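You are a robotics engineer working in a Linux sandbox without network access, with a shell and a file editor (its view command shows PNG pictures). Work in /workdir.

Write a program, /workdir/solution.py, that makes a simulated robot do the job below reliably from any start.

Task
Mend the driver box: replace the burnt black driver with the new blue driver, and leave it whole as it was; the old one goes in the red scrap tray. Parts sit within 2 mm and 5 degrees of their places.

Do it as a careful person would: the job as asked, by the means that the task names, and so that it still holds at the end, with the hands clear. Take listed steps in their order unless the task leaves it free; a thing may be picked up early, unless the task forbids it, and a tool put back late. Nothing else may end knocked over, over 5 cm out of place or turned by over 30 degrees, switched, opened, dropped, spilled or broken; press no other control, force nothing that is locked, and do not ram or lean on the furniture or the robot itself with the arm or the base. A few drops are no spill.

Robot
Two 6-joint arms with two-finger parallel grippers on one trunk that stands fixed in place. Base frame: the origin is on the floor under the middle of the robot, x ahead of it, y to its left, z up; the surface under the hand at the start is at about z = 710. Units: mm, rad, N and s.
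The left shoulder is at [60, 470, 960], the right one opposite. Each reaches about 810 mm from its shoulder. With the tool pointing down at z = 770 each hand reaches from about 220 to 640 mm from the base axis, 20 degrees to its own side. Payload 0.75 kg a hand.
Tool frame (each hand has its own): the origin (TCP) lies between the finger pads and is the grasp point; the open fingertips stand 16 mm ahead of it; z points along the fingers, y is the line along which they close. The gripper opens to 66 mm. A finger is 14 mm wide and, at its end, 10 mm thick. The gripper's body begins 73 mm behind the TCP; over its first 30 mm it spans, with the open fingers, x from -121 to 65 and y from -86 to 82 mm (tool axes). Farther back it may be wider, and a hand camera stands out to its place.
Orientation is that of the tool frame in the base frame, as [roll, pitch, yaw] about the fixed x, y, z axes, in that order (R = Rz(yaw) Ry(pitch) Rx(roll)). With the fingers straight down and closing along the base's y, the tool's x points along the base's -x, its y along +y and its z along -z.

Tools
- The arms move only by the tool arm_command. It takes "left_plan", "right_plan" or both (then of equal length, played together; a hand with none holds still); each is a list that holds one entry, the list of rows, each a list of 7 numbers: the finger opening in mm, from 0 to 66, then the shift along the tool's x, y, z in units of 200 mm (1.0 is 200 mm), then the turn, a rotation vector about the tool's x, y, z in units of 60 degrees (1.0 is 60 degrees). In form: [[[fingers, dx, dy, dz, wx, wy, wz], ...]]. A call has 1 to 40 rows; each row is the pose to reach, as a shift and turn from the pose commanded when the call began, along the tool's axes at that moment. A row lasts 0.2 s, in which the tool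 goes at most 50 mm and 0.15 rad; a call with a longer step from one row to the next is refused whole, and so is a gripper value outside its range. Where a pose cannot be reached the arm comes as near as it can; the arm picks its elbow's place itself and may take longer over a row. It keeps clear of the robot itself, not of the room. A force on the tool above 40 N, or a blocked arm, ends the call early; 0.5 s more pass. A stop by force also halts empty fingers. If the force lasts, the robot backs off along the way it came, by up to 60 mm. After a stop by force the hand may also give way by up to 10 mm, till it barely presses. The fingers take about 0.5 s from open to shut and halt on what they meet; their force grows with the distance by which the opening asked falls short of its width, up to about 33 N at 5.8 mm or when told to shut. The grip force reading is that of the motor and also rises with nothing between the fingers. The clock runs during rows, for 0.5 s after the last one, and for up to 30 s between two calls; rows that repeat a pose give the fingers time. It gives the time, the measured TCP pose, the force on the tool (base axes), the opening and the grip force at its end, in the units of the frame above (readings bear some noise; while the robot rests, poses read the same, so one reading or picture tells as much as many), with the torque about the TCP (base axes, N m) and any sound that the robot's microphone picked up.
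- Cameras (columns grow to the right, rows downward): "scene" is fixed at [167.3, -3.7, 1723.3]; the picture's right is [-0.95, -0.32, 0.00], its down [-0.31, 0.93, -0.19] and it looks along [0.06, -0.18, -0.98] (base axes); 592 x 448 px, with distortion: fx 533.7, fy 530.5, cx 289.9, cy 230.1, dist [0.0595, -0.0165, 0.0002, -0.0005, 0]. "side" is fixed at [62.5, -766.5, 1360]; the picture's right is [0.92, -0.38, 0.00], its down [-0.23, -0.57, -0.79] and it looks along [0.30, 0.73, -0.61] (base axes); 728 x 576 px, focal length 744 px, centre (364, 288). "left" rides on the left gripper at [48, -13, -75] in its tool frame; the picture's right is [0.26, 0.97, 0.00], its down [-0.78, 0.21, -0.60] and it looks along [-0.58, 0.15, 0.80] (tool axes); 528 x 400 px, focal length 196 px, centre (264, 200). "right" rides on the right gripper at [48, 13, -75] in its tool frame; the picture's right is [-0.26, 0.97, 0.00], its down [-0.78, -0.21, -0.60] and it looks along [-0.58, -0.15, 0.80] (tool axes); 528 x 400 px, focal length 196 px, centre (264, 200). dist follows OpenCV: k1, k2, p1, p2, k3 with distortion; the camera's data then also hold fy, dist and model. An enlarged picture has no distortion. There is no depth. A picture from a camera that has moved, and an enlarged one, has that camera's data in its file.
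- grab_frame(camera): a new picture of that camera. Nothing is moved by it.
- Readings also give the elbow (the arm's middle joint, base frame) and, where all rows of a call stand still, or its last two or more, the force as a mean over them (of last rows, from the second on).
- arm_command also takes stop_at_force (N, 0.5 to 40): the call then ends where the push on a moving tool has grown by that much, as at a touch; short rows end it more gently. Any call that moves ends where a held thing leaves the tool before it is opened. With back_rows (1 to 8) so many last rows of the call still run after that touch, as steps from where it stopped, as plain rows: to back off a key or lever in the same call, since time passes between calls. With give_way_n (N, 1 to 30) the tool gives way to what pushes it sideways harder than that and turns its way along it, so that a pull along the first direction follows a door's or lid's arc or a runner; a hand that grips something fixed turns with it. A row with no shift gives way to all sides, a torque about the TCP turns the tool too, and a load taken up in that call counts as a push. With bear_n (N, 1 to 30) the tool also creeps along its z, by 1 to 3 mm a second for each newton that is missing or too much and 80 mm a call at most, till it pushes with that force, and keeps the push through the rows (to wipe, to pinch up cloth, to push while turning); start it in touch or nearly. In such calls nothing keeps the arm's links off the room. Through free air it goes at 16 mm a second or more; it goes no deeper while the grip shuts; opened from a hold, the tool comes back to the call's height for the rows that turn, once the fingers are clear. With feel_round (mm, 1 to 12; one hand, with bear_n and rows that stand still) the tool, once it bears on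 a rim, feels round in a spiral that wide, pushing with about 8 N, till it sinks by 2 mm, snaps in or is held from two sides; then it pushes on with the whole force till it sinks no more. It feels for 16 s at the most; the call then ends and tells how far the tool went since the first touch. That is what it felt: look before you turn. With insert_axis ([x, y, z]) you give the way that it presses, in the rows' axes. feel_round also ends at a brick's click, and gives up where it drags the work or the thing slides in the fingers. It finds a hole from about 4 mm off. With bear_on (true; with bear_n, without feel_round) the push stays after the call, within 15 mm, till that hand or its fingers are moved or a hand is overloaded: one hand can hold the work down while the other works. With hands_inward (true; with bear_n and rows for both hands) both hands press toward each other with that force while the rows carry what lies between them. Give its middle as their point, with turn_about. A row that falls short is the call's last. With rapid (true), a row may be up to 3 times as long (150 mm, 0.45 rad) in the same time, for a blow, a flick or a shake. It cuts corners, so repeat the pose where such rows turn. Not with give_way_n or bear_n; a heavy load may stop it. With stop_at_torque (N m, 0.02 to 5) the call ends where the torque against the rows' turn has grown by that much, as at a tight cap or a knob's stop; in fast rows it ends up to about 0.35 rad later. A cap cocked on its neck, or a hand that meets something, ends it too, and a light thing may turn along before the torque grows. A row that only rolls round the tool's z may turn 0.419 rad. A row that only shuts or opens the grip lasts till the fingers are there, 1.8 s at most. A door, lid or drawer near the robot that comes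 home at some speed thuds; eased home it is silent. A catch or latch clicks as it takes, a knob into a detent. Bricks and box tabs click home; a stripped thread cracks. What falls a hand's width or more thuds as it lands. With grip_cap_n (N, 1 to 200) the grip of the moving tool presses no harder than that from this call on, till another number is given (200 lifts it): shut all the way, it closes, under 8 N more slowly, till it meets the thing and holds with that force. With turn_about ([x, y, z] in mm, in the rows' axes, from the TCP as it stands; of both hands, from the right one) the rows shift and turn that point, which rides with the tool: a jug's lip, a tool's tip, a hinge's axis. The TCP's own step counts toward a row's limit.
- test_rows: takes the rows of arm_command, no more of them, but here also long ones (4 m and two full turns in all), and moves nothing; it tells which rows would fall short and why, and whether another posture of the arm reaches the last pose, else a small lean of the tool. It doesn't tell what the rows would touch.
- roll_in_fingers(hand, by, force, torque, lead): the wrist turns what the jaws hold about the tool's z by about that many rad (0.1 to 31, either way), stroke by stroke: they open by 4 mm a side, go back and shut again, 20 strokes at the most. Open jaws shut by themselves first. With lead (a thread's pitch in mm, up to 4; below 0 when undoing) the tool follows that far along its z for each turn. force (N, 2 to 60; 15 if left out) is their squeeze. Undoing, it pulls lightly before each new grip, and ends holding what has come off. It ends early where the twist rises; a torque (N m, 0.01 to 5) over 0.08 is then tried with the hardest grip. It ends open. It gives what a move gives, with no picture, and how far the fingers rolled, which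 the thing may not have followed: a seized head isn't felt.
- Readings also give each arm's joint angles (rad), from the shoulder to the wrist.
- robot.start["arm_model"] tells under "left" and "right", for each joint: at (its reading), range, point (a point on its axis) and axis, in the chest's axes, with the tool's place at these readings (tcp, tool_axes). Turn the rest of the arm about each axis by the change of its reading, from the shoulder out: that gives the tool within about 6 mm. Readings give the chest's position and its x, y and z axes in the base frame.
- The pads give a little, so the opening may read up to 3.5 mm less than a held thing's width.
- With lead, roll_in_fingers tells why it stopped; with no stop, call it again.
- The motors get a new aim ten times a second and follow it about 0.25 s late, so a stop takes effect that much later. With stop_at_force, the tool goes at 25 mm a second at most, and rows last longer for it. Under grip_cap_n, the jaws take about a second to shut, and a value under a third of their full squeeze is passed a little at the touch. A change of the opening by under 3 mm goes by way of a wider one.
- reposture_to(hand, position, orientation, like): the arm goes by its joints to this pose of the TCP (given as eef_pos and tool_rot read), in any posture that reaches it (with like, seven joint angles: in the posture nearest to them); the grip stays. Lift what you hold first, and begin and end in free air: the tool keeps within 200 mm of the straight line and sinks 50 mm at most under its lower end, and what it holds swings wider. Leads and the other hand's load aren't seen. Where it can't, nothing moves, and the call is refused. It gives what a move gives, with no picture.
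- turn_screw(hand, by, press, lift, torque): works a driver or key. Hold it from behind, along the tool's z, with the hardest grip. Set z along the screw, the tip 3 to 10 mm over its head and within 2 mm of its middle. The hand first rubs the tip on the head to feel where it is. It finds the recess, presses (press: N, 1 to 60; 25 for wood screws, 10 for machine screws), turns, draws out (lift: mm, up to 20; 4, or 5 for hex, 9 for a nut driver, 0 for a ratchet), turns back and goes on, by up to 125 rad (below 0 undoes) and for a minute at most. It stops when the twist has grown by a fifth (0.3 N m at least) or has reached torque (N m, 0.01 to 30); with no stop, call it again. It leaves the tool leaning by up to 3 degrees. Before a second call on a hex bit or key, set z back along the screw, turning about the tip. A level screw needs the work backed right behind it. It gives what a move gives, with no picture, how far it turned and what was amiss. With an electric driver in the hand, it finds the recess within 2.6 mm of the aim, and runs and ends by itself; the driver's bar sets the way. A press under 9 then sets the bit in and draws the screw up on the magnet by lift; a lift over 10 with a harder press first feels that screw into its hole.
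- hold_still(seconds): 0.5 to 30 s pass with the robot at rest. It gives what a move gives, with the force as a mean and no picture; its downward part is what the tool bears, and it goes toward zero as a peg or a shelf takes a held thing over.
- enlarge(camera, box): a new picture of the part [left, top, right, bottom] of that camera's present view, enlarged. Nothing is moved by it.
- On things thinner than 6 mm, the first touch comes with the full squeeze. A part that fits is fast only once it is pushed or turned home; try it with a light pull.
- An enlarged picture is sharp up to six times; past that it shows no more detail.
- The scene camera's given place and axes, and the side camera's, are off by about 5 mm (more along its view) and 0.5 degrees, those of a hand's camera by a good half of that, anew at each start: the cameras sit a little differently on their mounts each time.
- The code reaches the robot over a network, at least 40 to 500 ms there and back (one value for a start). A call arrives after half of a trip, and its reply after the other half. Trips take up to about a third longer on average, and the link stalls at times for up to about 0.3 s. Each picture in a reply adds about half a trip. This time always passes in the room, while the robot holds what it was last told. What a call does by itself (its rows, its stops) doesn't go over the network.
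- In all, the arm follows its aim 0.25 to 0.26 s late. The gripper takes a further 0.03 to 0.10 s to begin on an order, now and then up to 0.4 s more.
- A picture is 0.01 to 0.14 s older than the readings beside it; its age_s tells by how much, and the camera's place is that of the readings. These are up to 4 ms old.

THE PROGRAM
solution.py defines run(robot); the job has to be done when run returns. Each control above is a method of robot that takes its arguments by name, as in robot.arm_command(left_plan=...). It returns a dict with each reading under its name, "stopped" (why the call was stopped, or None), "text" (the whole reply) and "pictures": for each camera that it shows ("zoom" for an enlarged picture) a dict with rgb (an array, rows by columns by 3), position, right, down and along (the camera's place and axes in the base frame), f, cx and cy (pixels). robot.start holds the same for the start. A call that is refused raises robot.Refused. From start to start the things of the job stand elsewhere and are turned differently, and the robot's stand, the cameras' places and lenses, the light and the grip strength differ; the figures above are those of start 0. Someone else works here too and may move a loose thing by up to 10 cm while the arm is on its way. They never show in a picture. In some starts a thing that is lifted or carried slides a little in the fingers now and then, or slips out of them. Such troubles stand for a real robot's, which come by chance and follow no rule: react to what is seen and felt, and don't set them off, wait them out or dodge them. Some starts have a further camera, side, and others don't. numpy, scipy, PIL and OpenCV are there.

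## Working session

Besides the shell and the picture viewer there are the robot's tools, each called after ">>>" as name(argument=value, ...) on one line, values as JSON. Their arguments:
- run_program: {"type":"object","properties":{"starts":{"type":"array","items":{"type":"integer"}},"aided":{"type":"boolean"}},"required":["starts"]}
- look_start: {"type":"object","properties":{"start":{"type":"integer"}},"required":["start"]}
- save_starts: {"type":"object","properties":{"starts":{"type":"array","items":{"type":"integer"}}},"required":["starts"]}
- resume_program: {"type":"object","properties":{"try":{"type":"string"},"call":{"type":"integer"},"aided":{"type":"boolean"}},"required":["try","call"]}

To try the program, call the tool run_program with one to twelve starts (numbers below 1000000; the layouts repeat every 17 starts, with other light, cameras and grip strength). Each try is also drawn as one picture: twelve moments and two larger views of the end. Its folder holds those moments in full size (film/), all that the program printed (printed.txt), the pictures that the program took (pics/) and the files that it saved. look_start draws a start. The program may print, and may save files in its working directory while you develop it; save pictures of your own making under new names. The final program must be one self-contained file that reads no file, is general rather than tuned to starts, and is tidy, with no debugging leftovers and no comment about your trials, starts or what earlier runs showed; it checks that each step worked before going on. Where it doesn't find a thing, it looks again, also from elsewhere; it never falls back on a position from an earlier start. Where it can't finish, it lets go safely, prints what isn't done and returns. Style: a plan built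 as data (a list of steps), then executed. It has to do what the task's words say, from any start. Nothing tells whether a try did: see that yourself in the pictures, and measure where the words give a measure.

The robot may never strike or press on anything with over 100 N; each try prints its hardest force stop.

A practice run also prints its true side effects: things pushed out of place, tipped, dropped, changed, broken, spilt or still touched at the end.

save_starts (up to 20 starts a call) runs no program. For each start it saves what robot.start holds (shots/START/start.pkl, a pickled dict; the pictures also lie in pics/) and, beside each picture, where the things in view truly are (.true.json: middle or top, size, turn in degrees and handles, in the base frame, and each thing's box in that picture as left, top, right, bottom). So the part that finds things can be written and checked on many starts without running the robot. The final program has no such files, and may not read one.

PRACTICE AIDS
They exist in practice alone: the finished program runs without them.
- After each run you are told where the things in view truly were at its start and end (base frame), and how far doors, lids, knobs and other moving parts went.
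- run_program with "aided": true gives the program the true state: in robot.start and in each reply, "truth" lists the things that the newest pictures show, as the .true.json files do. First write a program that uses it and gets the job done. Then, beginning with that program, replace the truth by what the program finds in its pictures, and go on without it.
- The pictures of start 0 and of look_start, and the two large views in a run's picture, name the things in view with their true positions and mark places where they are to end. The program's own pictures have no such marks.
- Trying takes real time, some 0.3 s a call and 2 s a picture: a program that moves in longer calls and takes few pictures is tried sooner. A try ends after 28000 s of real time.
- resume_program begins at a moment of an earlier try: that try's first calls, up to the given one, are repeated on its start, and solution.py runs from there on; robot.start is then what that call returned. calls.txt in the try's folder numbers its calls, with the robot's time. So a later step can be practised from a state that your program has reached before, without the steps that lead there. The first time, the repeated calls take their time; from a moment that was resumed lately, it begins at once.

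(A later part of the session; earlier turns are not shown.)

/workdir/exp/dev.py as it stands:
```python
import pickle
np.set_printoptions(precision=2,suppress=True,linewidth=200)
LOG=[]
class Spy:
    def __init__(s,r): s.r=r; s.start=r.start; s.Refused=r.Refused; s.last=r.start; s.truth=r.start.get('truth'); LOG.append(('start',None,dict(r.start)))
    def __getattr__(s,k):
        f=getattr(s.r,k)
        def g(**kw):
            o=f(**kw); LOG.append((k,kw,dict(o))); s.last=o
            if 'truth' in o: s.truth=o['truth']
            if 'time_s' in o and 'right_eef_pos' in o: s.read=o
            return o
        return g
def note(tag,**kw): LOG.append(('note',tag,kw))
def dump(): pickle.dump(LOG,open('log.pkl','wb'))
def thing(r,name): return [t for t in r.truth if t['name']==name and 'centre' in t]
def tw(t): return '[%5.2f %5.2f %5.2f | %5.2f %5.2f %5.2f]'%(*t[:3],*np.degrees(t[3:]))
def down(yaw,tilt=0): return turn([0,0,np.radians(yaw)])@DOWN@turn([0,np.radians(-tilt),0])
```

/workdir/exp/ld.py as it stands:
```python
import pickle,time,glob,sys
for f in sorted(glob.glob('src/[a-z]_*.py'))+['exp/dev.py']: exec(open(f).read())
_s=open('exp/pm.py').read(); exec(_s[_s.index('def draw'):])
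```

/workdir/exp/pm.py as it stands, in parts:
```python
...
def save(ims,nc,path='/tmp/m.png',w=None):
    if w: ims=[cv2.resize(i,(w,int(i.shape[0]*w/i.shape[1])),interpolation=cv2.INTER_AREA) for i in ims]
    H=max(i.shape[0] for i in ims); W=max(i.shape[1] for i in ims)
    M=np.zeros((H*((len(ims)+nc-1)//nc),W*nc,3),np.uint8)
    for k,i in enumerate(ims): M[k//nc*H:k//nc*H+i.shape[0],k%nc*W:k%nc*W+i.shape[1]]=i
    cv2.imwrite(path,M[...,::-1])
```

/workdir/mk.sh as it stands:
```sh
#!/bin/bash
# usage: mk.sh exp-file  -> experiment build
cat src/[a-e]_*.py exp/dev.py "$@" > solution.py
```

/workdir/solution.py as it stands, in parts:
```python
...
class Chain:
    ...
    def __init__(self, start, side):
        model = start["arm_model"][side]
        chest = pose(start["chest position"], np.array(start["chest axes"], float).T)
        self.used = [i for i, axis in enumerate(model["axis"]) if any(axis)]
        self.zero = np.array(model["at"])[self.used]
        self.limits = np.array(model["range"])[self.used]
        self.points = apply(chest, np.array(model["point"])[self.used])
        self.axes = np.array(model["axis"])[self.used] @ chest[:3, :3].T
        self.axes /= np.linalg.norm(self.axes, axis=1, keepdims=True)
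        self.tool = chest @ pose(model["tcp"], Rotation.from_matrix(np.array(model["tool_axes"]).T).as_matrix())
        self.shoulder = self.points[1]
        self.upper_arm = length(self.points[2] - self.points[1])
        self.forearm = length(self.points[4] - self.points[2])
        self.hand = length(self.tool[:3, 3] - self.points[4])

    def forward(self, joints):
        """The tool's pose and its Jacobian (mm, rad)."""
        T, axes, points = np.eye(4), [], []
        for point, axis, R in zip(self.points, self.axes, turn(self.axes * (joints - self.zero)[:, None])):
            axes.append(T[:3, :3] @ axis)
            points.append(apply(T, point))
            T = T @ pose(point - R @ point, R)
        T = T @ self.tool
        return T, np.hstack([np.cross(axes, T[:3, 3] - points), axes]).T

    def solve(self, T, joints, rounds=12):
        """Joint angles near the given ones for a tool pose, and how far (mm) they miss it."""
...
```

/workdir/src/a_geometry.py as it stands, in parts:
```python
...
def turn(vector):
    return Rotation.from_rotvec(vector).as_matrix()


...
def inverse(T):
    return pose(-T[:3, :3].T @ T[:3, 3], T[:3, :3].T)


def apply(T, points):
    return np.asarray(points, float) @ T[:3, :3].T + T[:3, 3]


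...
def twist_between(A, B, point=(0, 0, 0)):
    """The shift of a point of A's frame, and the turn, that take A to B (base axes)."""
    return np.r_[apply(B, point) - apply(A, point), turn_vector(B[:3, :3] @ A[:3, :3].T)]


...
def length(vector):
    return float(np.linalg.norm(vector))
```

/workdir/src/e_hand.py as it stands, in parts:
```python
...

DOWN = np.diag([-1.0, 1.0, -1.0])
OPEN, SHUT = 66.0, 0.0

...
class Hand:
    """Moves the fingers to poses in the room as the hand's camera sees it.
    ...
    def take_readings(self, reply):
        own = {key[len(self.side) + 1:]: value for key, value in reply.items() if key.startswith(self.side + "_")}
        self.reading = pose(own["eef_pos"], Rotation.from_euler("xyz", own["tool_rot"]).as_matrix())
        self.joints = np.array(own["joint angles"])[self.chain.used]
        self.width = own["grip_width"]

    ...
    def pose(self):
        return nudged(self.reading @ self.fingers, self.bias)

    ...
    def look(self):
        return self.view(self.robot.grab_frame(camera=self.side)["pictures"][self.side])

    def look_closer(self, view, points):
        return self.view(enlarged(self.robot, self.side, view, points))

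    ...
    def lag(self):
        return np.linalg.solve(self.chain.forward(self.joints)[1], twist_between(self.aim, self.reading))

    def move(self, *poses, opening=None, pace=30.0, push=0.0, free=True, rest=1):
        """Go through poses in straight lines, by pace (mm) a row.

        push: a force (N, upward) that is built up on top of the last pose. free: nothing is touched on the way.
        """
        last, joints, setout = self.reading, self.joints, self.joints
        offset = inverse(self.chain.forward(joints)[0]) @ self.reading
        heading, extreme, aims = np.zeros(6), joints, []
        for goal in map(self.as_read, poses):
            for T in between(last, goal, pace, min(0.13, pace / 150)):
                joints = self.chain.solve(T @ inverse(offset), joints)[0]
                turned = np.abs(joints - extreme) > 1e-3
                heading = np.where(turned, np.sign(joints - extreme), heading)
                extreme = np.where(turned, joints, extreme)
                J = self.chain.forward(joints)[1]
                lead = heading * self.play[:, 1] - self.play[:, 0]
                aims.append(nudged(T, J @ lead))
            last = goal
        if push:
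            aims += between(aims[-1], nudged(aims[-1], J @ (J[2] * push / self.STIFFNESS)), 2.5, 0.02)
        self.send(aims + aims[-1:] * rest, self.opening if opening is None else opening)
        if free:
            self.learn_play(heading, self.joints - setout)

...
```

View /tmp/m.png

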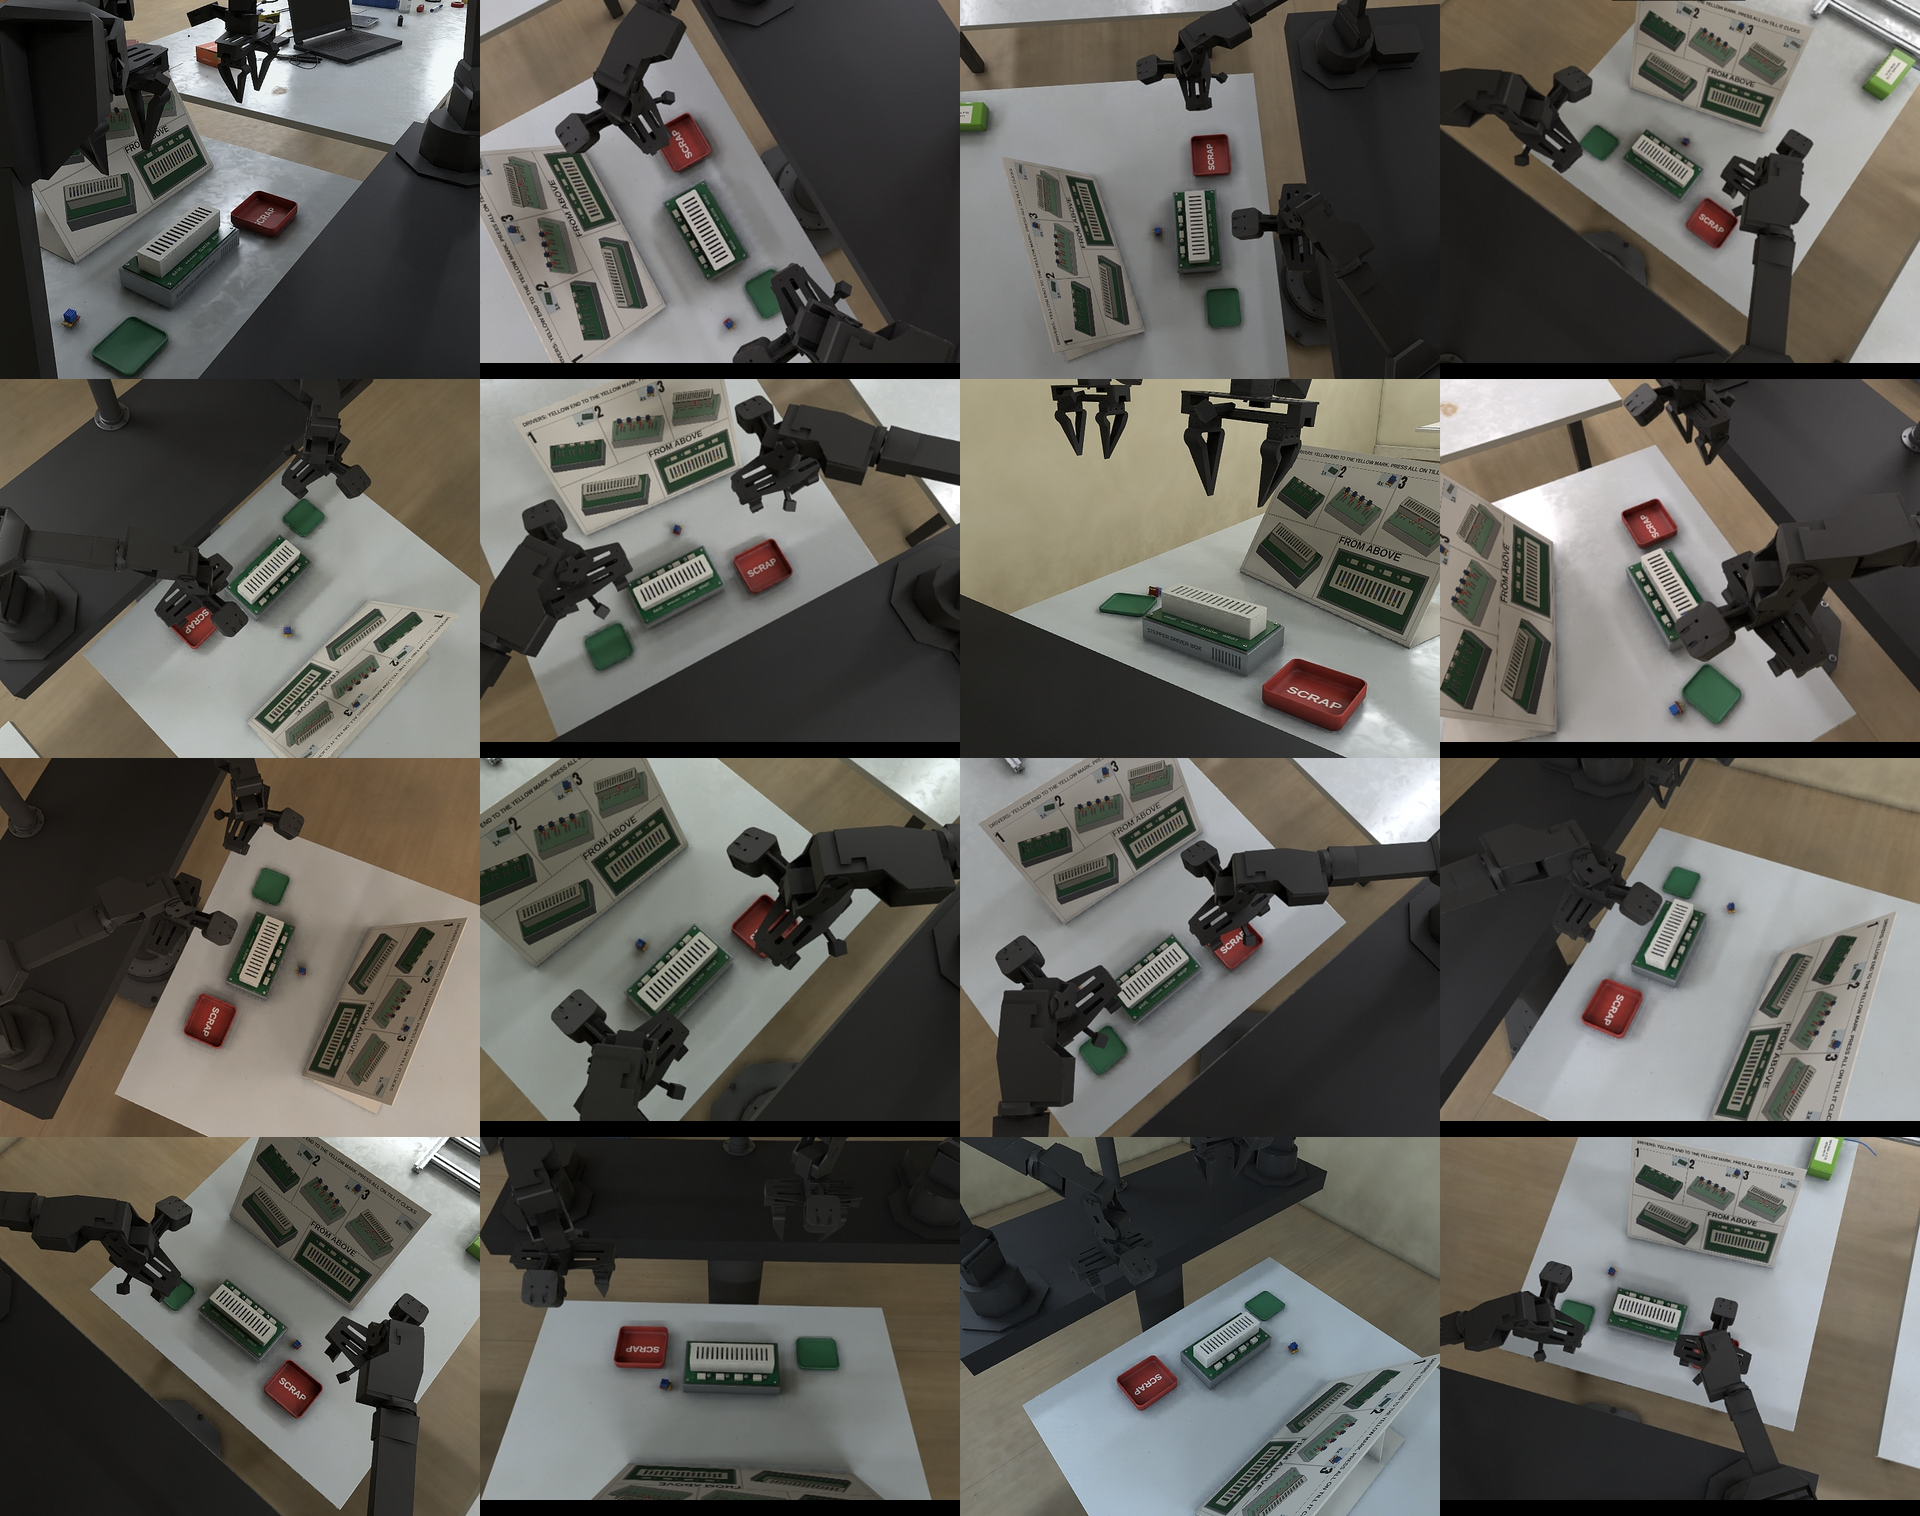

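```bash
cd /workdir
cp src/d_kinematics.py exp/old_chain.py
cat > src/d_kinematics.py <<'EOF'
# ---------------------------------------------------------------- the arms' kinematics

DOWN = np.diag([-1.0, 1.0, -1.0])


def pointing_down(heading=0.0, tilt=0.0):
    """A tool orientation: the hand camera looks along heading, and tilt swings the fingers that way too."""
    return turn((0, 0, heading)) @ DOWN @ turn((0, -tilt, 0))


class Chain:
    """An arm with a ball wrist, elbow up. Its joints: swing, shoulder, elbow, forearm roll, wrist, hand roll."""

    FLANGE = turn((0, -np.pi / 2, 0)) @ DOWN

    def __init__(self, start, side):
        model = start["arm_model"][side]
        chest = pose(start["chest position"], np.array(start["chest axes"], float).T)
        _, shoulder, _, elbow, _, wrist, _ = apply(chest, model["point"])
        self.shoulder = shoulder
        self.upper_arm, self.forearm = length(elbow - shoulder), length(wrist - elbow)
        self.hand = length(apply(chest, model["tcp"]) - wrist)
        self.most_bend, self.most_roll = model["range"][5][1], model["range"][6][1]

    def span(self, T):
        return T[..., :3, 3] - self.hand * T[..., :3, 2] - self.shoulder

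    def joints(self, T):
        """The joint angles for one tool pose or an array of them."""
        x, y, z = np.moveaxis(self.span(T), -1, 0)
        a, b = self.upper_arm, self.forearm
        elbow = np.arccos(np.clip((x * x + y * y + z * z - a * a - b * b) / (2 * a * b), -1, 0.9995))
        swing = np.arctan2(y, x)
        shoulder = -np.arctan2(z, np.hypot(x, y)) - np.arctan2(b * np.sin(elbow), a + b * np.cos(elbow))
        forearm = Rotation.from_euler("ZY", np.stack([swing, shoulder + elbow], -1)).as_matrix()
        M = np.swapaxes(forearm, -1, -2) @ T[..., :3, :3] @ self.FLANGE.T
        wrist = np.arctan2(M[..., 1, 0], -M[..., 2, 0]), np.arccos(np.clip(M[..., 0, 0], -1, 1))
        return np.stack([swing, shoulder, elbow, *wrist, np.arctan2(M[..., 0, 1], M[..., 0, 2])], -1)

    def forward(self, joints):
        """The tool's pose and its Jacobian (mm, rad)."""
        R, point, axes, points = np.eye(3), self.shoulder, [], []
        links = (0, self.upper_arm, self.forearm, 0, 0, self.hand)
        for axis, angle, link in zip(np.eye(3)[[2, 1, 1, 0, 1, 0]], joints, links):
            axes.append(R @ axis)
            points.append(point)
            R = R @ turn(axis * angle)
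            point = point + link * R[:, 0]
        return pose(point, R @ self.FLANGE), np.hstack([np.cross(axes, point - np.array(points)), axes]).T

    def strain(self, T):
        """0 for an easy pose, 1 at the bounds of what the arm does well, more beyond them."""
        span = np.linalg.norm(self.span(T), axis=-1)
        _, _, _, twist, bend, roll = np.moveaxis(self.joints(T), -1, 0)
        full = self.upper_arm + self.forearm
        return np.max([(span - full + 66) / 52, (290 - span) / 80, (np.abs(twist) - 0.8) / 0.7,
                       (0.7 - bend) / 0.4, (bend - self.most_bend + 0.4) / 0.28,
                       (np.abs(roll) - self.most_roll + 0.6) / 0.42, np.zeros_like(span)], axis=0)


EOF
python3 - <<'EOF'
import re
s=open('/workdir/src/e_hand.py').read()
s=s.replace('DOWN = np.diag([-1.0, 1.0, -1.0])\n','')
s=s.replace('''        self.joints = np.array(own["joint angles"])[self.chain.used]\n''','''        self.joints = self.chain.joints(self.reading)\n''')
s=s.replace('''        offset = inverse(self.chain.forward(joints)[0]) @ self.reading\n''','')
s=s.replace('self.chain.solve(T @ inverse(offset), joints)[0]','self.chain.joints(T)')
s=s.replace('''        return np.linalg.solve(self.chain.forward(self.joints)[1], twist_between(self.aim, self.reading))''','''        return self.joints - self.chain.joints(self.aim)''')
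open('/workdir/src/e_hand.py','w').write(s)
EOF
cat > exp/t8.py <<'EOF'
exec(open('exp/ld.py').read())
np.set_printoptions(precision=3)
for s in (0,5,9):
  o=pickle.load(open(f'shots/{s}/start.pkl','rb'))
  for side in ('left','right'):
    C=Chain(o,side); T=pose(o[side+'_eef_pos'],Rotation.from_euler('xyz',o[side+'_tool_rot']).as_matrix())
    q=C.joints(T); print(q,np.array(o[side+'_joint angles']),tw(twist_between(T,C.forward(q)[0])),C.shoulder,C.upper_arm,C.forearm,C.hand,T[:3,3])
L=pickle.load(open('runs/010_start14/log.pkl','rb')); C=Chain(L[0][2],'right')
for a,k,o in L:
    if a=='arm_command':
        side='right';T=pose(o[side+'_eef_pos'],Rotation.from_euler('xyz',o[side+'_tool_rot']).as_matrix())
        print(C.joints(T),np.array(o['right_joint angles']),tw(twist_between(T,C.forward(C.joints(T))[0])),C.strain(T))
EOF
python3 exp/t8.py
cat > exp/e7.py <<'EOF'
def run(robot):
    robot=Spy(robot)
    try: go(robot)
    finally: dump()
def go(robot):
    H={s:Hand(robot,s) for s in ('left','right')}
    r=np.radians
    for (x,y,z,yaw,tilt) in ((300,180,1040,15,10),(300,340,1020,50,25)):
        for s,sg in (('left',1),('right',-1)):
            H[s].move(pose((x,sg*y,z),pointing_down(-sg*r(yaw),r(tilt))),pace=35,rest=2)
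        for s in H:
            v=H[s].look(); note('look',side=s,reading=H[s].reading,w=H[s].width,truth=robot.truth)
            if y==180: H[s].look_closer(v,[(x,y,730) for x in (300,550) for y in (-200,200)]); note('zoom',side=s)
    robot.grab_frame(camera='scene'); note('scene',truth=robot.truth)
EOF
./mk.sh exp/e7.py && python3 -c "import solution"
```

```text
[-0.96  -0.833  0.869  0.002  1.549 -0.959] [ 0.96   0.541  0.     1.066 -0.002  1.548  0.958] [ 0.00 -0.00 -0.00 |  0.00  0.00 -0.00] [ 60.194 469.988 959.9  ] 305.8809109641312 299.94168365464446 199.72055477673894 [348.9  58.5 975.6]
[ 0.705 -1.223  1.511 -0.002  1.291  0.704] [0.705 0.152 0.    1.707 0.    1.292 0.702] [ 0.00  0.00 -0.00 | -0.00  0.00 -0.00] [  60.006 -470.012  959.9  ] 305.8273539678308 299.98098824508867 199.70851258806164 [ 357.4 -217.3  962.4]
[-1.073 -0.957  0.803 -0.001  1.738 -1.071] [1.073 0.419 0.    0.995 0.002 1.742 1.07 ] [ 0.00 -0.00  0.00 | -0.00 -0.00  0.00] [ 60.  469.9 960.2] 305.879943768793 300.0504624225731 199.72128078900337 [ 284.5   57.  1056.6]
[ 0.586 -1.134  1.205 -0.001  1.513  0.587] [0.586 0.243 0.    1.4   0.    1.515 0.585] [ 0.00 -0.00  0.00 | -0.00  0.00  0.00] [  60.  -470.1  960.2] 305.868435769368 299.98363288686267 199.72047967096407 [ 414.9 -234.6 1016.1]
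[-0.917 -1.03   1.056  0.001  1.557 -0.915] [0.916 0.344 0.    1.251 0.    1.557 0.915] [ 0.00  0.00  0.00 |  0.00  0.00 -0.00] [ 59.994 469.888 960.1  ] 305.86593630234023 300.0608998170671 199.7156478602765 [ 337.   109.  1014.8]
[ 0.688 -1.335  1.373 -0.003  1.542  0.69 ] [ 0.688  0.04   0.     1.569 -0.002  1.543  0.688] [ 0.00 -0.00 -0.00 | -0.00  0.00 -0.00] [  59.806 -470.112  960.1  ] 305.8527263307705 299.9810387248454 199.7098645539514 [ 345.5 -235.8 1046.4]
[ 0.527 -1.211  1.455  0.001  1.339  0.525] [0.527 0.162 0.    1.653 0.    1.339 0.525] [ 0.00  0.00  0.00 |  0.00 -0.00  0.00] 0.0
[ 0.441 -1.344  1.865 -0.003  1.041  0.441] [ 0.442  0.03   0.     2.061 -0.002  1.042  0.438] [ 0.00  0.00  0.00 |  0.00 -0.00 -0.00] 0.0
[ 0.218 -1.197  1.972  0.477  0.951  2.586] [0.218 0.176 0.    2.169 0.476 0.949 2.587] [ 0.00 -0.00  0.00 | -0.00 -0.00  0.00] 0.31328564942901
[ 0.219 -1.178  1.978  0.467  0.936  2.593] [0.218 0.195 0.    2.175 0.466 0.935 2.592] [ 0.00  0.00  0.00 | -0.00 -0.00 -0.00] 0.33050060720601826
[ 0.219 -1.178  1.977  0.471  0.934  2.588] [0.218 0.195 0.    2.175 0.471 0.934 2.587] [-0.00  0.00  0.00 | -0.00  0.00 -0.00] 0.3173074864345395
[ 0.22  -1.178  1.978  0.471  0.934  2.588] [0.218 0.195 0.    2.175 0.471 0.934 2.587] [ 0.00  0.00  0.00 | -0.00  0.00  0.00] 0.31783886809756545
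[ 0.22  -1.178  1.978  0.471  0.934  2.588] [0.218 0.195 0.    2.175 0.471 0.934 2.585] [ 0.00  0.00  0.00 | -0.00  0.00  0.00] 0.31783886809756545
[ 0.219 -1.179  1.978  0.476  0.935  2.58 ] [0.218 0.195 0.    2.175 0.476 0.934 2.58 ] [-0.00  0.00  0.00 | -0.00  0.00 -0.00] 0.2990236588493107
[ 0.225 -1.183  1.978  0.484  0.94   3.048] [0.225 0.19  0.    2.175 0.483 0.939 3.047] [-0.00 -0.00  0.00 | -0.00  0.00  0.00] 1.4125768175967952
[ 0.224 -1.184  1.978  0.491  0.939  3.058] [0.223 0.19  0.    2.175 0.492 0.939 3.056] [-0.00  0.00  0.00 |  0.00  0.00  0.00] 1.436240275923124
[ 0.231 -1.177  1.963  0.478  0.934  2.593] [0.23  0.197 0.    2.161 0.478 0.932 2.592] [ 0.00  0.00  0.00 |  0.00 -0.00  0.00] 0.3301669788958514
[ 0.233 -1.172  1.961  0.477  0.931  2.589] [0.232 0.201 0.    2.157 0.476 0.932 2.587] [ 0.00  0.00 -0.00 | -0.00  0.00 -0.00] 0.3203674426662
[ 0.239 -1.172  1.967  0.499  0.922  2.098] [0.237 0.202 0.    2.164 0.501 0.922 2.096] [ 0.00  0.00  0.00 |  0.00 -0.00  0.00] 0.0
[ 0.238 -1.173  1.968  0.5    0.922  2.092] [0.237 0.201 0.    2.164 0.501 0.922 2.091] [ 0.00 -0.00  0.00 |  0.00 -0.00 -0.00] 0.0
```

>>> run_program(starts=[0,1,2,4,6,7,9,10,11,13,15,16], aided=true)

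```text
start 0: the program ran to its end; ended at 12 s after 11 calls; force stops 0; side effects: none; picture: runs/011_start0/film.png
truly, at the start (base frame, mm): blue driver middle [305.0, -3.0, 768.0], turned -90.0 degrees; blue driver middle [305.0, -41.0, 768.0], turned -90.0 degrees; blue driver middle [299.0, 138.0, 726.0], turned -18.0 degrees; blue driver middle [305.0, -117.0, 768.0], turned -90.0 degrees; white slotted hood middle [305.0, -60.0, 770.0], turned -90.0 degrees; burnt black driver middle [305.0, -79.0, 768.0], turned -90.0 degrees; red scrap tray top [255.0, -260.0, 714.0], turned -90.0 degrees; red scrap tray middle [255.0, -260.0, 722.0], turned -90.0 degrees; stepper driver box middle [305.0, -60.0, 736.0], turned -90.0 degrees; green spares tray middle [267.0, 122.0, 714.0], turned -114.0 degrees; leaflet middle [590.0, -185.0, 843.0], turned -75.0 degrees
truly, at the end (base frame, mm): blue driver middle [305.0, -3.0, 768.0], turned -90.0 degrees; blue driver middle [305.0, -41.0, 768.0], turned -90.0 degrees; blue driver middle [299.0, 138.0, 726.0], turned -18.0 degrees; blue driver middle [305.0, -117.0, 768.0], turned -90.0 degrees; white slotted hood middle [305.0, -60.0, 770.0], turned -90.0 degrees; burnt black driver middle [305.0, -79.0, 768.0], turned -90.0 degrees; red scrap tray top [255.0, -260.0, 714.0], turned -90.0 degrees; red scrap tray middle [255.0, -260.0, 722.0], turned -90.0 degrees; green spares tray middle [267.0, 122.0, 714.0], turned -114.0 degrees; leaflet middle [590.0, -185.0, 843.0], turned -75.0 degrees; stepper driver box middle [305.0, -60.0, 736.0], turned -90.0 degrees

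start 1: the program ran to its end; ended at 9 s after 11 calls; force stops 0; side effects: none; picture: runs/011_start1/film.png
truly, at the start (base frame, mm): blue driver middle [455.0, -3.0, 768.0], turned -90.0 degrees; blue driver middle [455.0, -41.0, 768.0], turned -90.0 degrees; blue driver middle [554.0, -67.0, 722.0], turned 93.0 degrees; blue driver middle [455.0, -117.0, 768.0], turned -90.0 degrees; white slotted hood middle [455.0, -60.0, 770.0], turned -90.0 degrees; burnt black driver middle [455.0, -79.0, 768.0], turned -90.0 degrees; red scrap tray top [405.0, -260.0, 714.0], turned -90.0 degrees; red scrap tray middle [405.0, -260.0, 722.0], turned -90.0 degrees; stepper driver box middle [455.0, -60.0, 736.0], turned -90.0 degrees; green spares tray middle [405.0, 130.0, 714.0], turned -90.0 degrees
truly, at the end (base frame, mm): blue driver middle [455.0, -3.0, 768.0], turned -90.0 degrees; blue driver middle [455.0, -41.0, 768.0], turned -90.0 degrees; blue driver middle [554.0, -67.0, 722.0], turned 93.0 degrees; blue driver middle [455.0, -117.0, 768.0], turned -90.0 degrees; white slotted hood middle [455.0, -60.0, 770.0], turned -90.0 degrees; burnt black driver middle [455.0, -79.0, 768.0], turned -90.0 degrees; red scrap tray top [405.0, -260.0, 714.0], turned -90.0 degrees; red scrap tray middle [405.0, -260.0, 722.0], turned -90.0 degrees; green spares tray middle [405.0, 130.0, 714.0], turned -90.0 degrees; stepper driver box middle [455.0, -60.0, 736.0], turned -90.0 degrees

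start 2: the program ran to its end; ended at 12 s after 11 calls; force stops 0; side effects: none; picture: runs/011_start2/film.png
truly, at the start (base frame, mm): blue driver middle [355.0, 47.0, 768.0], turned -90.0 degrees; blue driver middle [355.0, 9.0, 768.0], turned -90.0 degrees; blue driver middle [481.0, -77.0, 722.0], turned 46.0 degrees; blue driver middle [355.0, -67.0, 768.0], turned -90.0 degrees; white slotted hood middle [355.0, -10.0, 770.0], turned -90.0 degrees; burnt black driver middle [355.0, -29.0, 768.0], turned -90.0 degrees; red scrap tray top [305.0, -210.0, 714.0], turned -90.0 degrees; red scrap tray middle [305.0, -210.0, 722.0], turned -90.0 degrees; stepper driver box middle [355.0, -10.0, 736.0], turned -90.0 degrees; green spares tray middle [305.0, 180.0, 714.0], turned -90.0 degrees; leaflet middle [660.0, -89.0, 843.0], turned -92.0 degrees
truly, at the end (base frame, mm): blue driver middle [355.0, 47.0, 768.0], turned -90.0 degrees; blue driver middle [355.0, 9.0, 768.0], turned -90.0 degrees; blue driver middle [481.0, -77.0, 722.0], turned 46.0 degrees; blue driver middle [355.0, -67.0, 768.0], turned -90.0 degrees; white slotted hood middle [355.0, -10.0, 770.0], turned -90.0 degrees; burnt black driver middle [355.0, -29.0, 768.0], turned -90.0 degrees; red scrap tray top [305.0, -210.0, 714.0], turned -90.0 degrees; red scrap tray middle [305.0, -210.0, 722.0], turned -90.0 degrees; green spares tray middle [305.0, 180.0, 714.0], turned -90.0 degrees; stepper driver box middle [355.0, -10.0, 736.0], turned -90.0 degrees

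start 4: the program ran to its end; ended at 10 s after 11 calls; force stops 0; side effects: none; picture: runs/011_start4/film.png
truly, at the start (base frame, mm): blue driver middle [305.0, 47.0, 768.0], turned -90.0 degrees; blue driver middle [305.0, 9.0, 768.0], turned -90.0 degrees; blue driver middle [348.0, 173.0, 726.0], turned -99.0 degrees; blue driver middle [305.0, -67.0, 768.0], turned -90.0 degrees; white slotted hood middle [305.0, -10.0, 770.0], turned -90.0 degrees; burnt black driver middle [305.0, -29.0, 768.0], turned -90.0 degrees; red scrap tray top [255.0, -210.0, 714.0], turned -90.0 degrees; green spares tray middle [348.0, 173.0, 714.0], turned -99.0 degrees; red scrap tray middle [255.0, -210.0, 722.0], turned -90.0 degrees; stepper driver box middle [305.0, -10.0, 736.0], turned -90.0 degrees; leaflet middle [631.0, -90.0, 843.0], turned -108.0 degrees
truly, at the end (base frame, mm): blue driver middle [305.0, 47.0, 768.0], turned -90.0 degrees; blue driver middle [305.0, 9.0, 768.0], turned -90.0 degrees; blue driver middle [348.0, 173.0, 726.0], turned -99.0 degrees; blue driver middle [305.0, -67.0, 768.0], turned -90.0 degrees; white slotted hood middle [305.0, -10.0, 770.0], turned -90.0 degrees; burnt black driver middle [305.0, -29.0, 768.0], turned -90.0 degrees; red scrap tray top [255.0, -210.0, 714.0], turned -90.0 degrees; red scrap tray middle [255.0, -210.0, 722.0], turned -90.0 degrees; green spares tray middle [348.0, 173.0, 714.0], turned -99.0 degrees; stepper driver box middle [305.0, -10.0, 736.0], turned -90.0 degrees

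start 6: the program ran to its end; ended at 9 s after 11 calls; force stops 0; side effects: none; picture: runs/011_start6/film.png
truly, at the start (base frame, mm): blue driver middle [455.0, 97.0, 768.0], turned -90.0 degrees; blue driver middle [455.0, 59.0, 768.0], turned -90.0 degrees; blue driver middle [548.0, 242.0, 718.0], turned 2.0 degrees; blue driver middle [455.0, -17.0, 768.0], turned -90.0 degrees; white slotted hood middle [455.0, 40.0, 770.0], turned -90.0 degrees; burnt black driver middle [455.0, 21.0, 768.0], turned -90.0 degrees; red scrap tray top [405.0, -160.0, 714.0], turned -90.0 degrees; green spares tray middle [479.0, 246.0, 714.0], turned -70.0 degrees; red scrap tray middle [405.0, -160.0, 722.0], turned -90.0 degrees; stepper driver box middle [455.0, 40.0, 736.0], turned -90.0 degrees
truly, at the end (base frame, mm): blue driver middle [455.0, 97.0, 768.0], turned -90.0 degrees; blue driver middle [455.0, 59.0, 768.0], turned -90.0 degrees; blue driver middle [548.0, 242.0, 718.0], turned 2.0 degrees; blue driver middle [455.0, -17.0, 768.0], turned -90.0 degrees; white slotted hood middle [455.0, 40.0, 770.0], turned -90.0 degrees; burnt black driver middle [455.0, 21.0, 768.0], turned -90.0 degrees; red scrap tray top [405.0, -160.0, 714.0], turned -90.0 degrees; red scrap tray middle [405.0, -160.0, 722.0], turned -90.0 degrees; green spares tray middle [479.0, 246.0, 714.0], turned -70.0 degrees; stepper driver box middle [455.0, 40.0, 736.0], turned -90.0 degrees

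start 7: the program ran to its end; ended at 10 s after 11 calls; force stops 0; side effects: none; picture: runs/011_start7/film.png
truly, at the start (base frame, mm): blue driver middle [405.0, -3.0, 768.0], turned -90.0 degrees; blue driver middle [405.0, -41.0, 768.0], turned -90.0 degrees; blue driver middle [491.0, -83.0, 722.0], turned 146.0 degrees; blue driver middle [405.0, -117.0, 768.0], turned -90.0 degrees; white slotted hood middle [405.0, -60.0, 770.0], turned -90.0 degrees; burnt black driver middle [405.0, -79.0, 768.0], turned -90.0 degrees; red scrap tray top [355.0, -260.0, 714.0], turned -90.0 degrees; green spares tray middle [355.0, 130.0, 714.0], turned -90.0 degrees; red scrap tray middle [355.0, -260.0, 722.0], turned -90.0 degrees; stepper driver box middle [405.0, -60.0, 736.0], turned -90.0 degrees; leaflet middle [631.0, -68.0, 843.0], turned -89.0 degrees
truly, at the end (base frame, mm): blue driver middle [405.0, -3.0, 768.0], turned -90.0 degrees; blue driver middle [405.0, -41.0, 768.0], turned -90.0 degrees; blue driver middle [491.0, -83.0, 722.0], turned 146.0 degrees; blue driver middle [405.0, -117.0, 768.0], turned -90.0 degrees; white slotted hood middle [405.0, -60.0, 770.0], turned -90.0 degrees; burnt black driver middle [405.0, -79.0, 768.0], turned -90.0 degrees; red scrap tray top [355.0, -260.0, 714.0], turned -90.0 degrees; red scrap tray middle [355.0, -260.0, 722.0], turned -90.0 degrees; green spares tray middle [355.0, 130.0, 714.0], turned -90.0 degrees; stepper driver box middle [405.0, -60.0, 736.0], turned -90.0 degrees

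start 9: the program ran to its end; ended at 8 s after 11 calls; force stops 0; side effects: none; picture: runs/011_start9/film.png
truly, at the start (base frame, mm): blue driver middle [455.0, -3.0, 768.0], turned -90.0 degrees; blue driver middle [455.0, -41.0, 768.0], turned -90.0 degrees; blue driver middle [496.0, 109.0, 726.0], turned -106.0 degrees; blue driver middle [455.0, -117.0, 768.0], turned -90.0 degrees; white slotted hood middle [455.0, -60.0, 770.0], turned -90.0 degrees; burnt black driver middle [455.0, -79.0, 768.0], turned -90.0 degrees; red scrap tray top [405.0, -260.0, 714.0], turned -90.0 degrees; green spares tray middle [477.0, 137.0, 714.0], turned -84.0 degrees; red scrap tray middle [405.0, -260.0, 722.0], turned -90.0 degrees; stepper driver box middle [455.0, -60.0, 736.0], turned -90.0 degrees; leaflet middle [710.0, -7.0, 843.0], turned -72.0 degrees
truly, at the end (base frame, mm): blue driver middle [455.0, -3.0, 768.0], turned -90.0 degrees; blue driver middle [455.0, -41.0, 768.0], turned -90.0 degrees; blue driver middle [496.0, 109.0, 726.0], turned -106.0 degrees; blue driver middle [455.0, -117.0, 768.0], turned -90.0 degrees; white slotted hood middle [455.0, -60.0, 770.0], turned -90.0 degrees; burnt black driver middle [455.0, -79.0, 768.0], turned -90.0 degrees; red scrap tray top [405.0, -260.0, 714.0], turned -90.0 degrees; red scrap tray middle [405.0, -260.0, 722.0], turned -90.0 degrees; green spares tray middle [477.0, 137.0, 714.0], turned -84.0 degrees; stepper driver box middle [455.0, -60.0, 736.0], turned -90.0 degrees

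start 10: the program ran to its end; ended at 13 s after 11 calls; force stops 0; side effects: none; picture: runs/011_start10/film.png
truly, at the start (base frame, mm): blue driver middle [405.0, 147.0, 768.0], turned -90.0 degrees; blue driver middle [405.0, 109.0, 768.0], turned -90.0 degrees; blue driver middle [504.0, 247.0, 722.0], turned 32.0 degrees; blue driver middle [405.0, 33.0, 768.0], turned -90.0 degrees; white slotted hood middle [405.0, 90.0, 770.0], turned -90.0 degrees; burnt black driver middle [405.0, 71.0, 768.0], turned -90.0 degrees; red scrap tray top [355.0, -110.0, 714.0], turned -90.0 degrees; red scrap tray middle [355.0, -110.0, 722.0], turned -90.0 degrees; stepper driver box middle [405.0, 90.0, 736.0], turned -90.0 degrees; green spares tray middle [355.0, 280.0, 714.0], turned -90.0 degrees; leaflet middle [735.0, -41.0, 843.0], turned -94.0 degrees
truly, at the end (base frame, mm): blue driver middle [405.0, 147.0, 768.0], turned -90.0 degrees; blue driver middle [405.0, 109.0, 768.0], turned -90.0 degrees; blue driver middle [504.0, 247.0, 722.0], turned 32.0 degrees; blue driver middle [405.0, 33.0, 768.0], turned -90.0 degrees; white slotted hood middle [405.0, 90.0, 770.0], turned -90.0 degrees; burnt black driver middle [405.0, 71.0, 768.0], turned -90.0 degrees; red scrap tray top [355.0, -110.0, 714.0], turned -90.0 degrees; green spares tray middle [355.0, 280.0, 714.0], turned -90.0 degrees; red scrap tray middle [355.0, -110.0, 722.0], turned -90.0 degrees; stepper driver box middle [405.0, 90.0, 736.0], turned -90.0 degrees

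start 11: the program ran to its end; ended at 9 s after 11 calls; force stops 0; side effects: none; picture: runs/011_start11/film.png
truly, at the start (base frame, mm): blue driver middle [455.0, 47.0, 768.0], turned -90.0 degrees; blue driver middle [455.0, 9.0, 768.0], turned -90.0 degrees; blue driver middle [497.0, -148.0, 722.0], turned 172.0 degrees; blue driver middle [455.0, -67.0, 768.0], turned -90.0 degrees; white slotted hood middle [455.0, -10.0, 770.0], turned -90.0 degrees; burnt black driver middle [455.0, -29.0, 768.0], turned -90.0 degrees; red scrap tray top [405.0, -210.0, 714.0], turned -90.0 degrees; red scrap tray middle [405.0, -210.0, 722.0], turned -90.0 degrees; green spares tray middle [405.0, 180.0, 714.0], turned -90.0 degrees; stepper driver box middle [455.0, -10.0, 736.0], turned -90.0 degrees; leaflet middle [759.0, 7.0, 843.0], turned -91.0 degrees
truly, at the end (base frame, mm): blue driver middle [455.0, 47.0, 768.0], turned -90.0 degrees; blue driver middle [455.0, 9.0, 768.0], turned -90.0 degrees; blue driver middle [497.0, -148.0, 722.0], turned 172.0 degrees; blue driver middle [455.0, -67.0, 768.0], turned -90.0 degrees; white slotted hood middle [455.0, -10.0, 770.0], turned -90.0 degrees; burnt black driver middle [455.0, -29.0, 768.0], turned -90.0 degrees; red scrap tray top [405.0, -210.0, 714.0], turned -90.0 degrees; red scrap tray middle [405.0, -210.0, 722.0], turned -90.0 degrees; green spares tray middle [405.0, 180.0, 714.0], turned -90.0 degrees

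start 13: the program ran to its end; ended at 10 s after 11 calls; force stops 0; side effects: none; picture: runs/011_start13/film.png
truly, at the start (base frame, mm): blue driver middle [455.0, -53.0, 768.0], turned -90.0 degrees; blue driver middle [455.0, -91.0, 768.0], turned -90.0 degrees; blue driver middle [555.0, 23.0, 722.0], turned 77.0 degrees; blue driver middle [455.0, -167.0, 768.0], turned -90.0 degrees; white slotted hood middle [455.0, -110.0, 770.0], turned -90.0 degrees; burnt black driver middle [455.0, -129.0, 768.0], turned -90.0 degrees; red scrap tray top [405.0, -310.0, 714.0], turned -90.0 degrees; red scrap tray middle [405.0, -310.0, 722.0], turned -90.0 degrees; stepper driver box middle [455.0, -110.0, 736.0], turned -90.0 degrees; green spares tray middle [405.0, 80.0, 714.0], turned -90.0 degrees
truly, at the end (base frame, mm): blue driver middle [455.0, -53.0, 768.0], turned -90.0 degrees; blue driver middle [455.0, -91.0, 768.0], turned -90.0 degrees; blue driver middle [555.0, 23.0, 722.0], turned 77.0 degrees; blue driver middle [455.0, -167.0, 768.0], turned -90.0 degrees; white slotted hood middle [455.0, -110.0, 770.0], turned -90.0 degrees; burnt black driver middle [455.0, -129.0, 768.0], turned -90.0 degrees; red scrap tray top [405.0, -310.0, 714.0], turned -90.0 degrees; red scrap tray middle [405.0, -310.0, 722.0], turned -90.0 degrees; stepper driver box middle [455.0, -110.0, 736.0], turned -90.0 degrees; green spares tray middle [405.0, 80.0, 714.0], turned -90.0 degrees

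start 15: the program ran to its end; ended at 11 s after 11 calls; force stops 0; side effects: none; picture: runs/011_start15/film.png
truly, at the start (base frame, mm): blue driver middle [355.0, -3.0, 768.0], turned -90.0 degrees; blue driver middle [355.0, -41.0, 768.0], turned -90.0 degrees; blue driver middle [460.0, 126.0, 722.0], turned -84.0 degrees; blue driver middle [355.0, -117.0, 768.0], turned -90.0 degrees; white slotted hood middle [355.0, -60.0, 770.0], turned -90.0 degrees; burnt black driver middle [355.0, -79.0, 768.0], turned -90.0 degrees; red scrap tray top [305.0, -260.0, 714.0], turned -90.0 degrees; stepper driver box middle [355.0, -60.0, 736.0], turned -90.0 degrees; green spares tray middle [305.0, 130.0, 714.0], turned -90.0 degrees; leaflet middle [607.0, 49.0, 843.0], turned -92.0 degrees; red scrap tray middle [305.0, -260.0, 722.0], turned -90.0 degrees
truly, at the end (base frame, mm): blue driver middle [355.0, -3.0, 768.0], turned -90.0 degrees; blue driver middle [355.0, -41.0, 768.0], turned -90.0 degrees; blue driver middle [460.0, 126.0, 722.0], turned -84.0 degrees; blue driver middle [355.0, -117.0, 768.0], turned -90.0 degrees; white slotted hood middle [355.0, -60.0, 770.0], turned -90.0 degrees; burnt black driver middle [355.0, -79.0, 768.0], turned -90.0 degrees; red scrap tray top [305.0, -260.0, 714.0], turned -90.0 degrees; red scrap tray middle [305.0, -260.0, 722.0], turned -90.0 degrees; green spares tray middle [305.0, 130.0, 714.0], turned -90.0 degrees; stepper driver box middle [355.0, -60.0, 736.0], turned -90.0 degrees

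start 16: the program ran to its end; ended at 9 s after 11 calls; force stops 0; side effects: none; picture: runs/011_start16/film.png
truly, at the start (base frame, mm): blue driver middle [305.0, -3.0, 768.0], turned -90.0 degrees; blue driver middle [305.0, -41.0, 768.0], turned -90.0 degrees; blue driver middle [338.0, 117.0, 722.0], turned -21.0 degrees; blue driver middle [305.0, -117.0, 768.0], turned -90.0 degrees; white slotted hood middle [305.0, -60.0, 770.0], turned -90.0 degrees; burnt black driver middle [305.0, -79.0, 768.0], turned -90.0 degrees; red scrap tray top [255.0, -260.0, 714.0], turned -90.0 degrees; red scrap tray middle [255.0, -260.0, 722.0], turned -90.0 degrees; stepper driver box middle [305.0, -60.0, 736.0], turned -90.0 degrees; green spares tray middle [255.0, 130.0, 714.0], turned -90.0 degrees; leaflet middle [595.0, 6.0, 843.0], turned -87.0 degrees
truly, at the end (base frame, mm): blue driver middle [305.0, -3.0, 768.0], turned -90.0 degrees; blue driver middle [305.0, -41.0, 768.0], turned -90.0 degrees; blue driver middle [338.0, 117.0, 722.0], turned -21.0 degrees; blue driver middle [305.0, -117.0, 768.0], turned -90.0 degrees; white slotted hood middle [305.0, -60.0, 770.0], turned -90.0 degrees; burnt black driver middle [305.0, -79.0, 768.0], turned -90.0 degrees; red scrap tray top [255.0, -260.0, 714.0], turned -90.0 degrees; red scrap tray middle [255.0, -260.0, 722.0], turned -90.0 degrees; green spares tray middle [255.0, 130.0, 714.0], turned -90.0 degrees; stepper driver box middle [305.0, -60.0, 736.0], turned -90.0 degrees
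```

```bash
cd /workdir
cat > exp/t9.py <<'EOF'
exec(open('exp/ld.py').read())
ims=[]
for s in (0,6,13,11):
    L=pickle.load(open(f'runs/011_start{s}/log.pkl','rb'))
    P=[list(o['pictures'].values())[0]['rgb'] for a,k,o in L if a in('grab_frame','enlarge')]
    ims+=[P[i] for i in (0,2,4,5)]
save(ims,4,w=480)
EOF
python3 exp/t9.py
```

```text
(no output)
```

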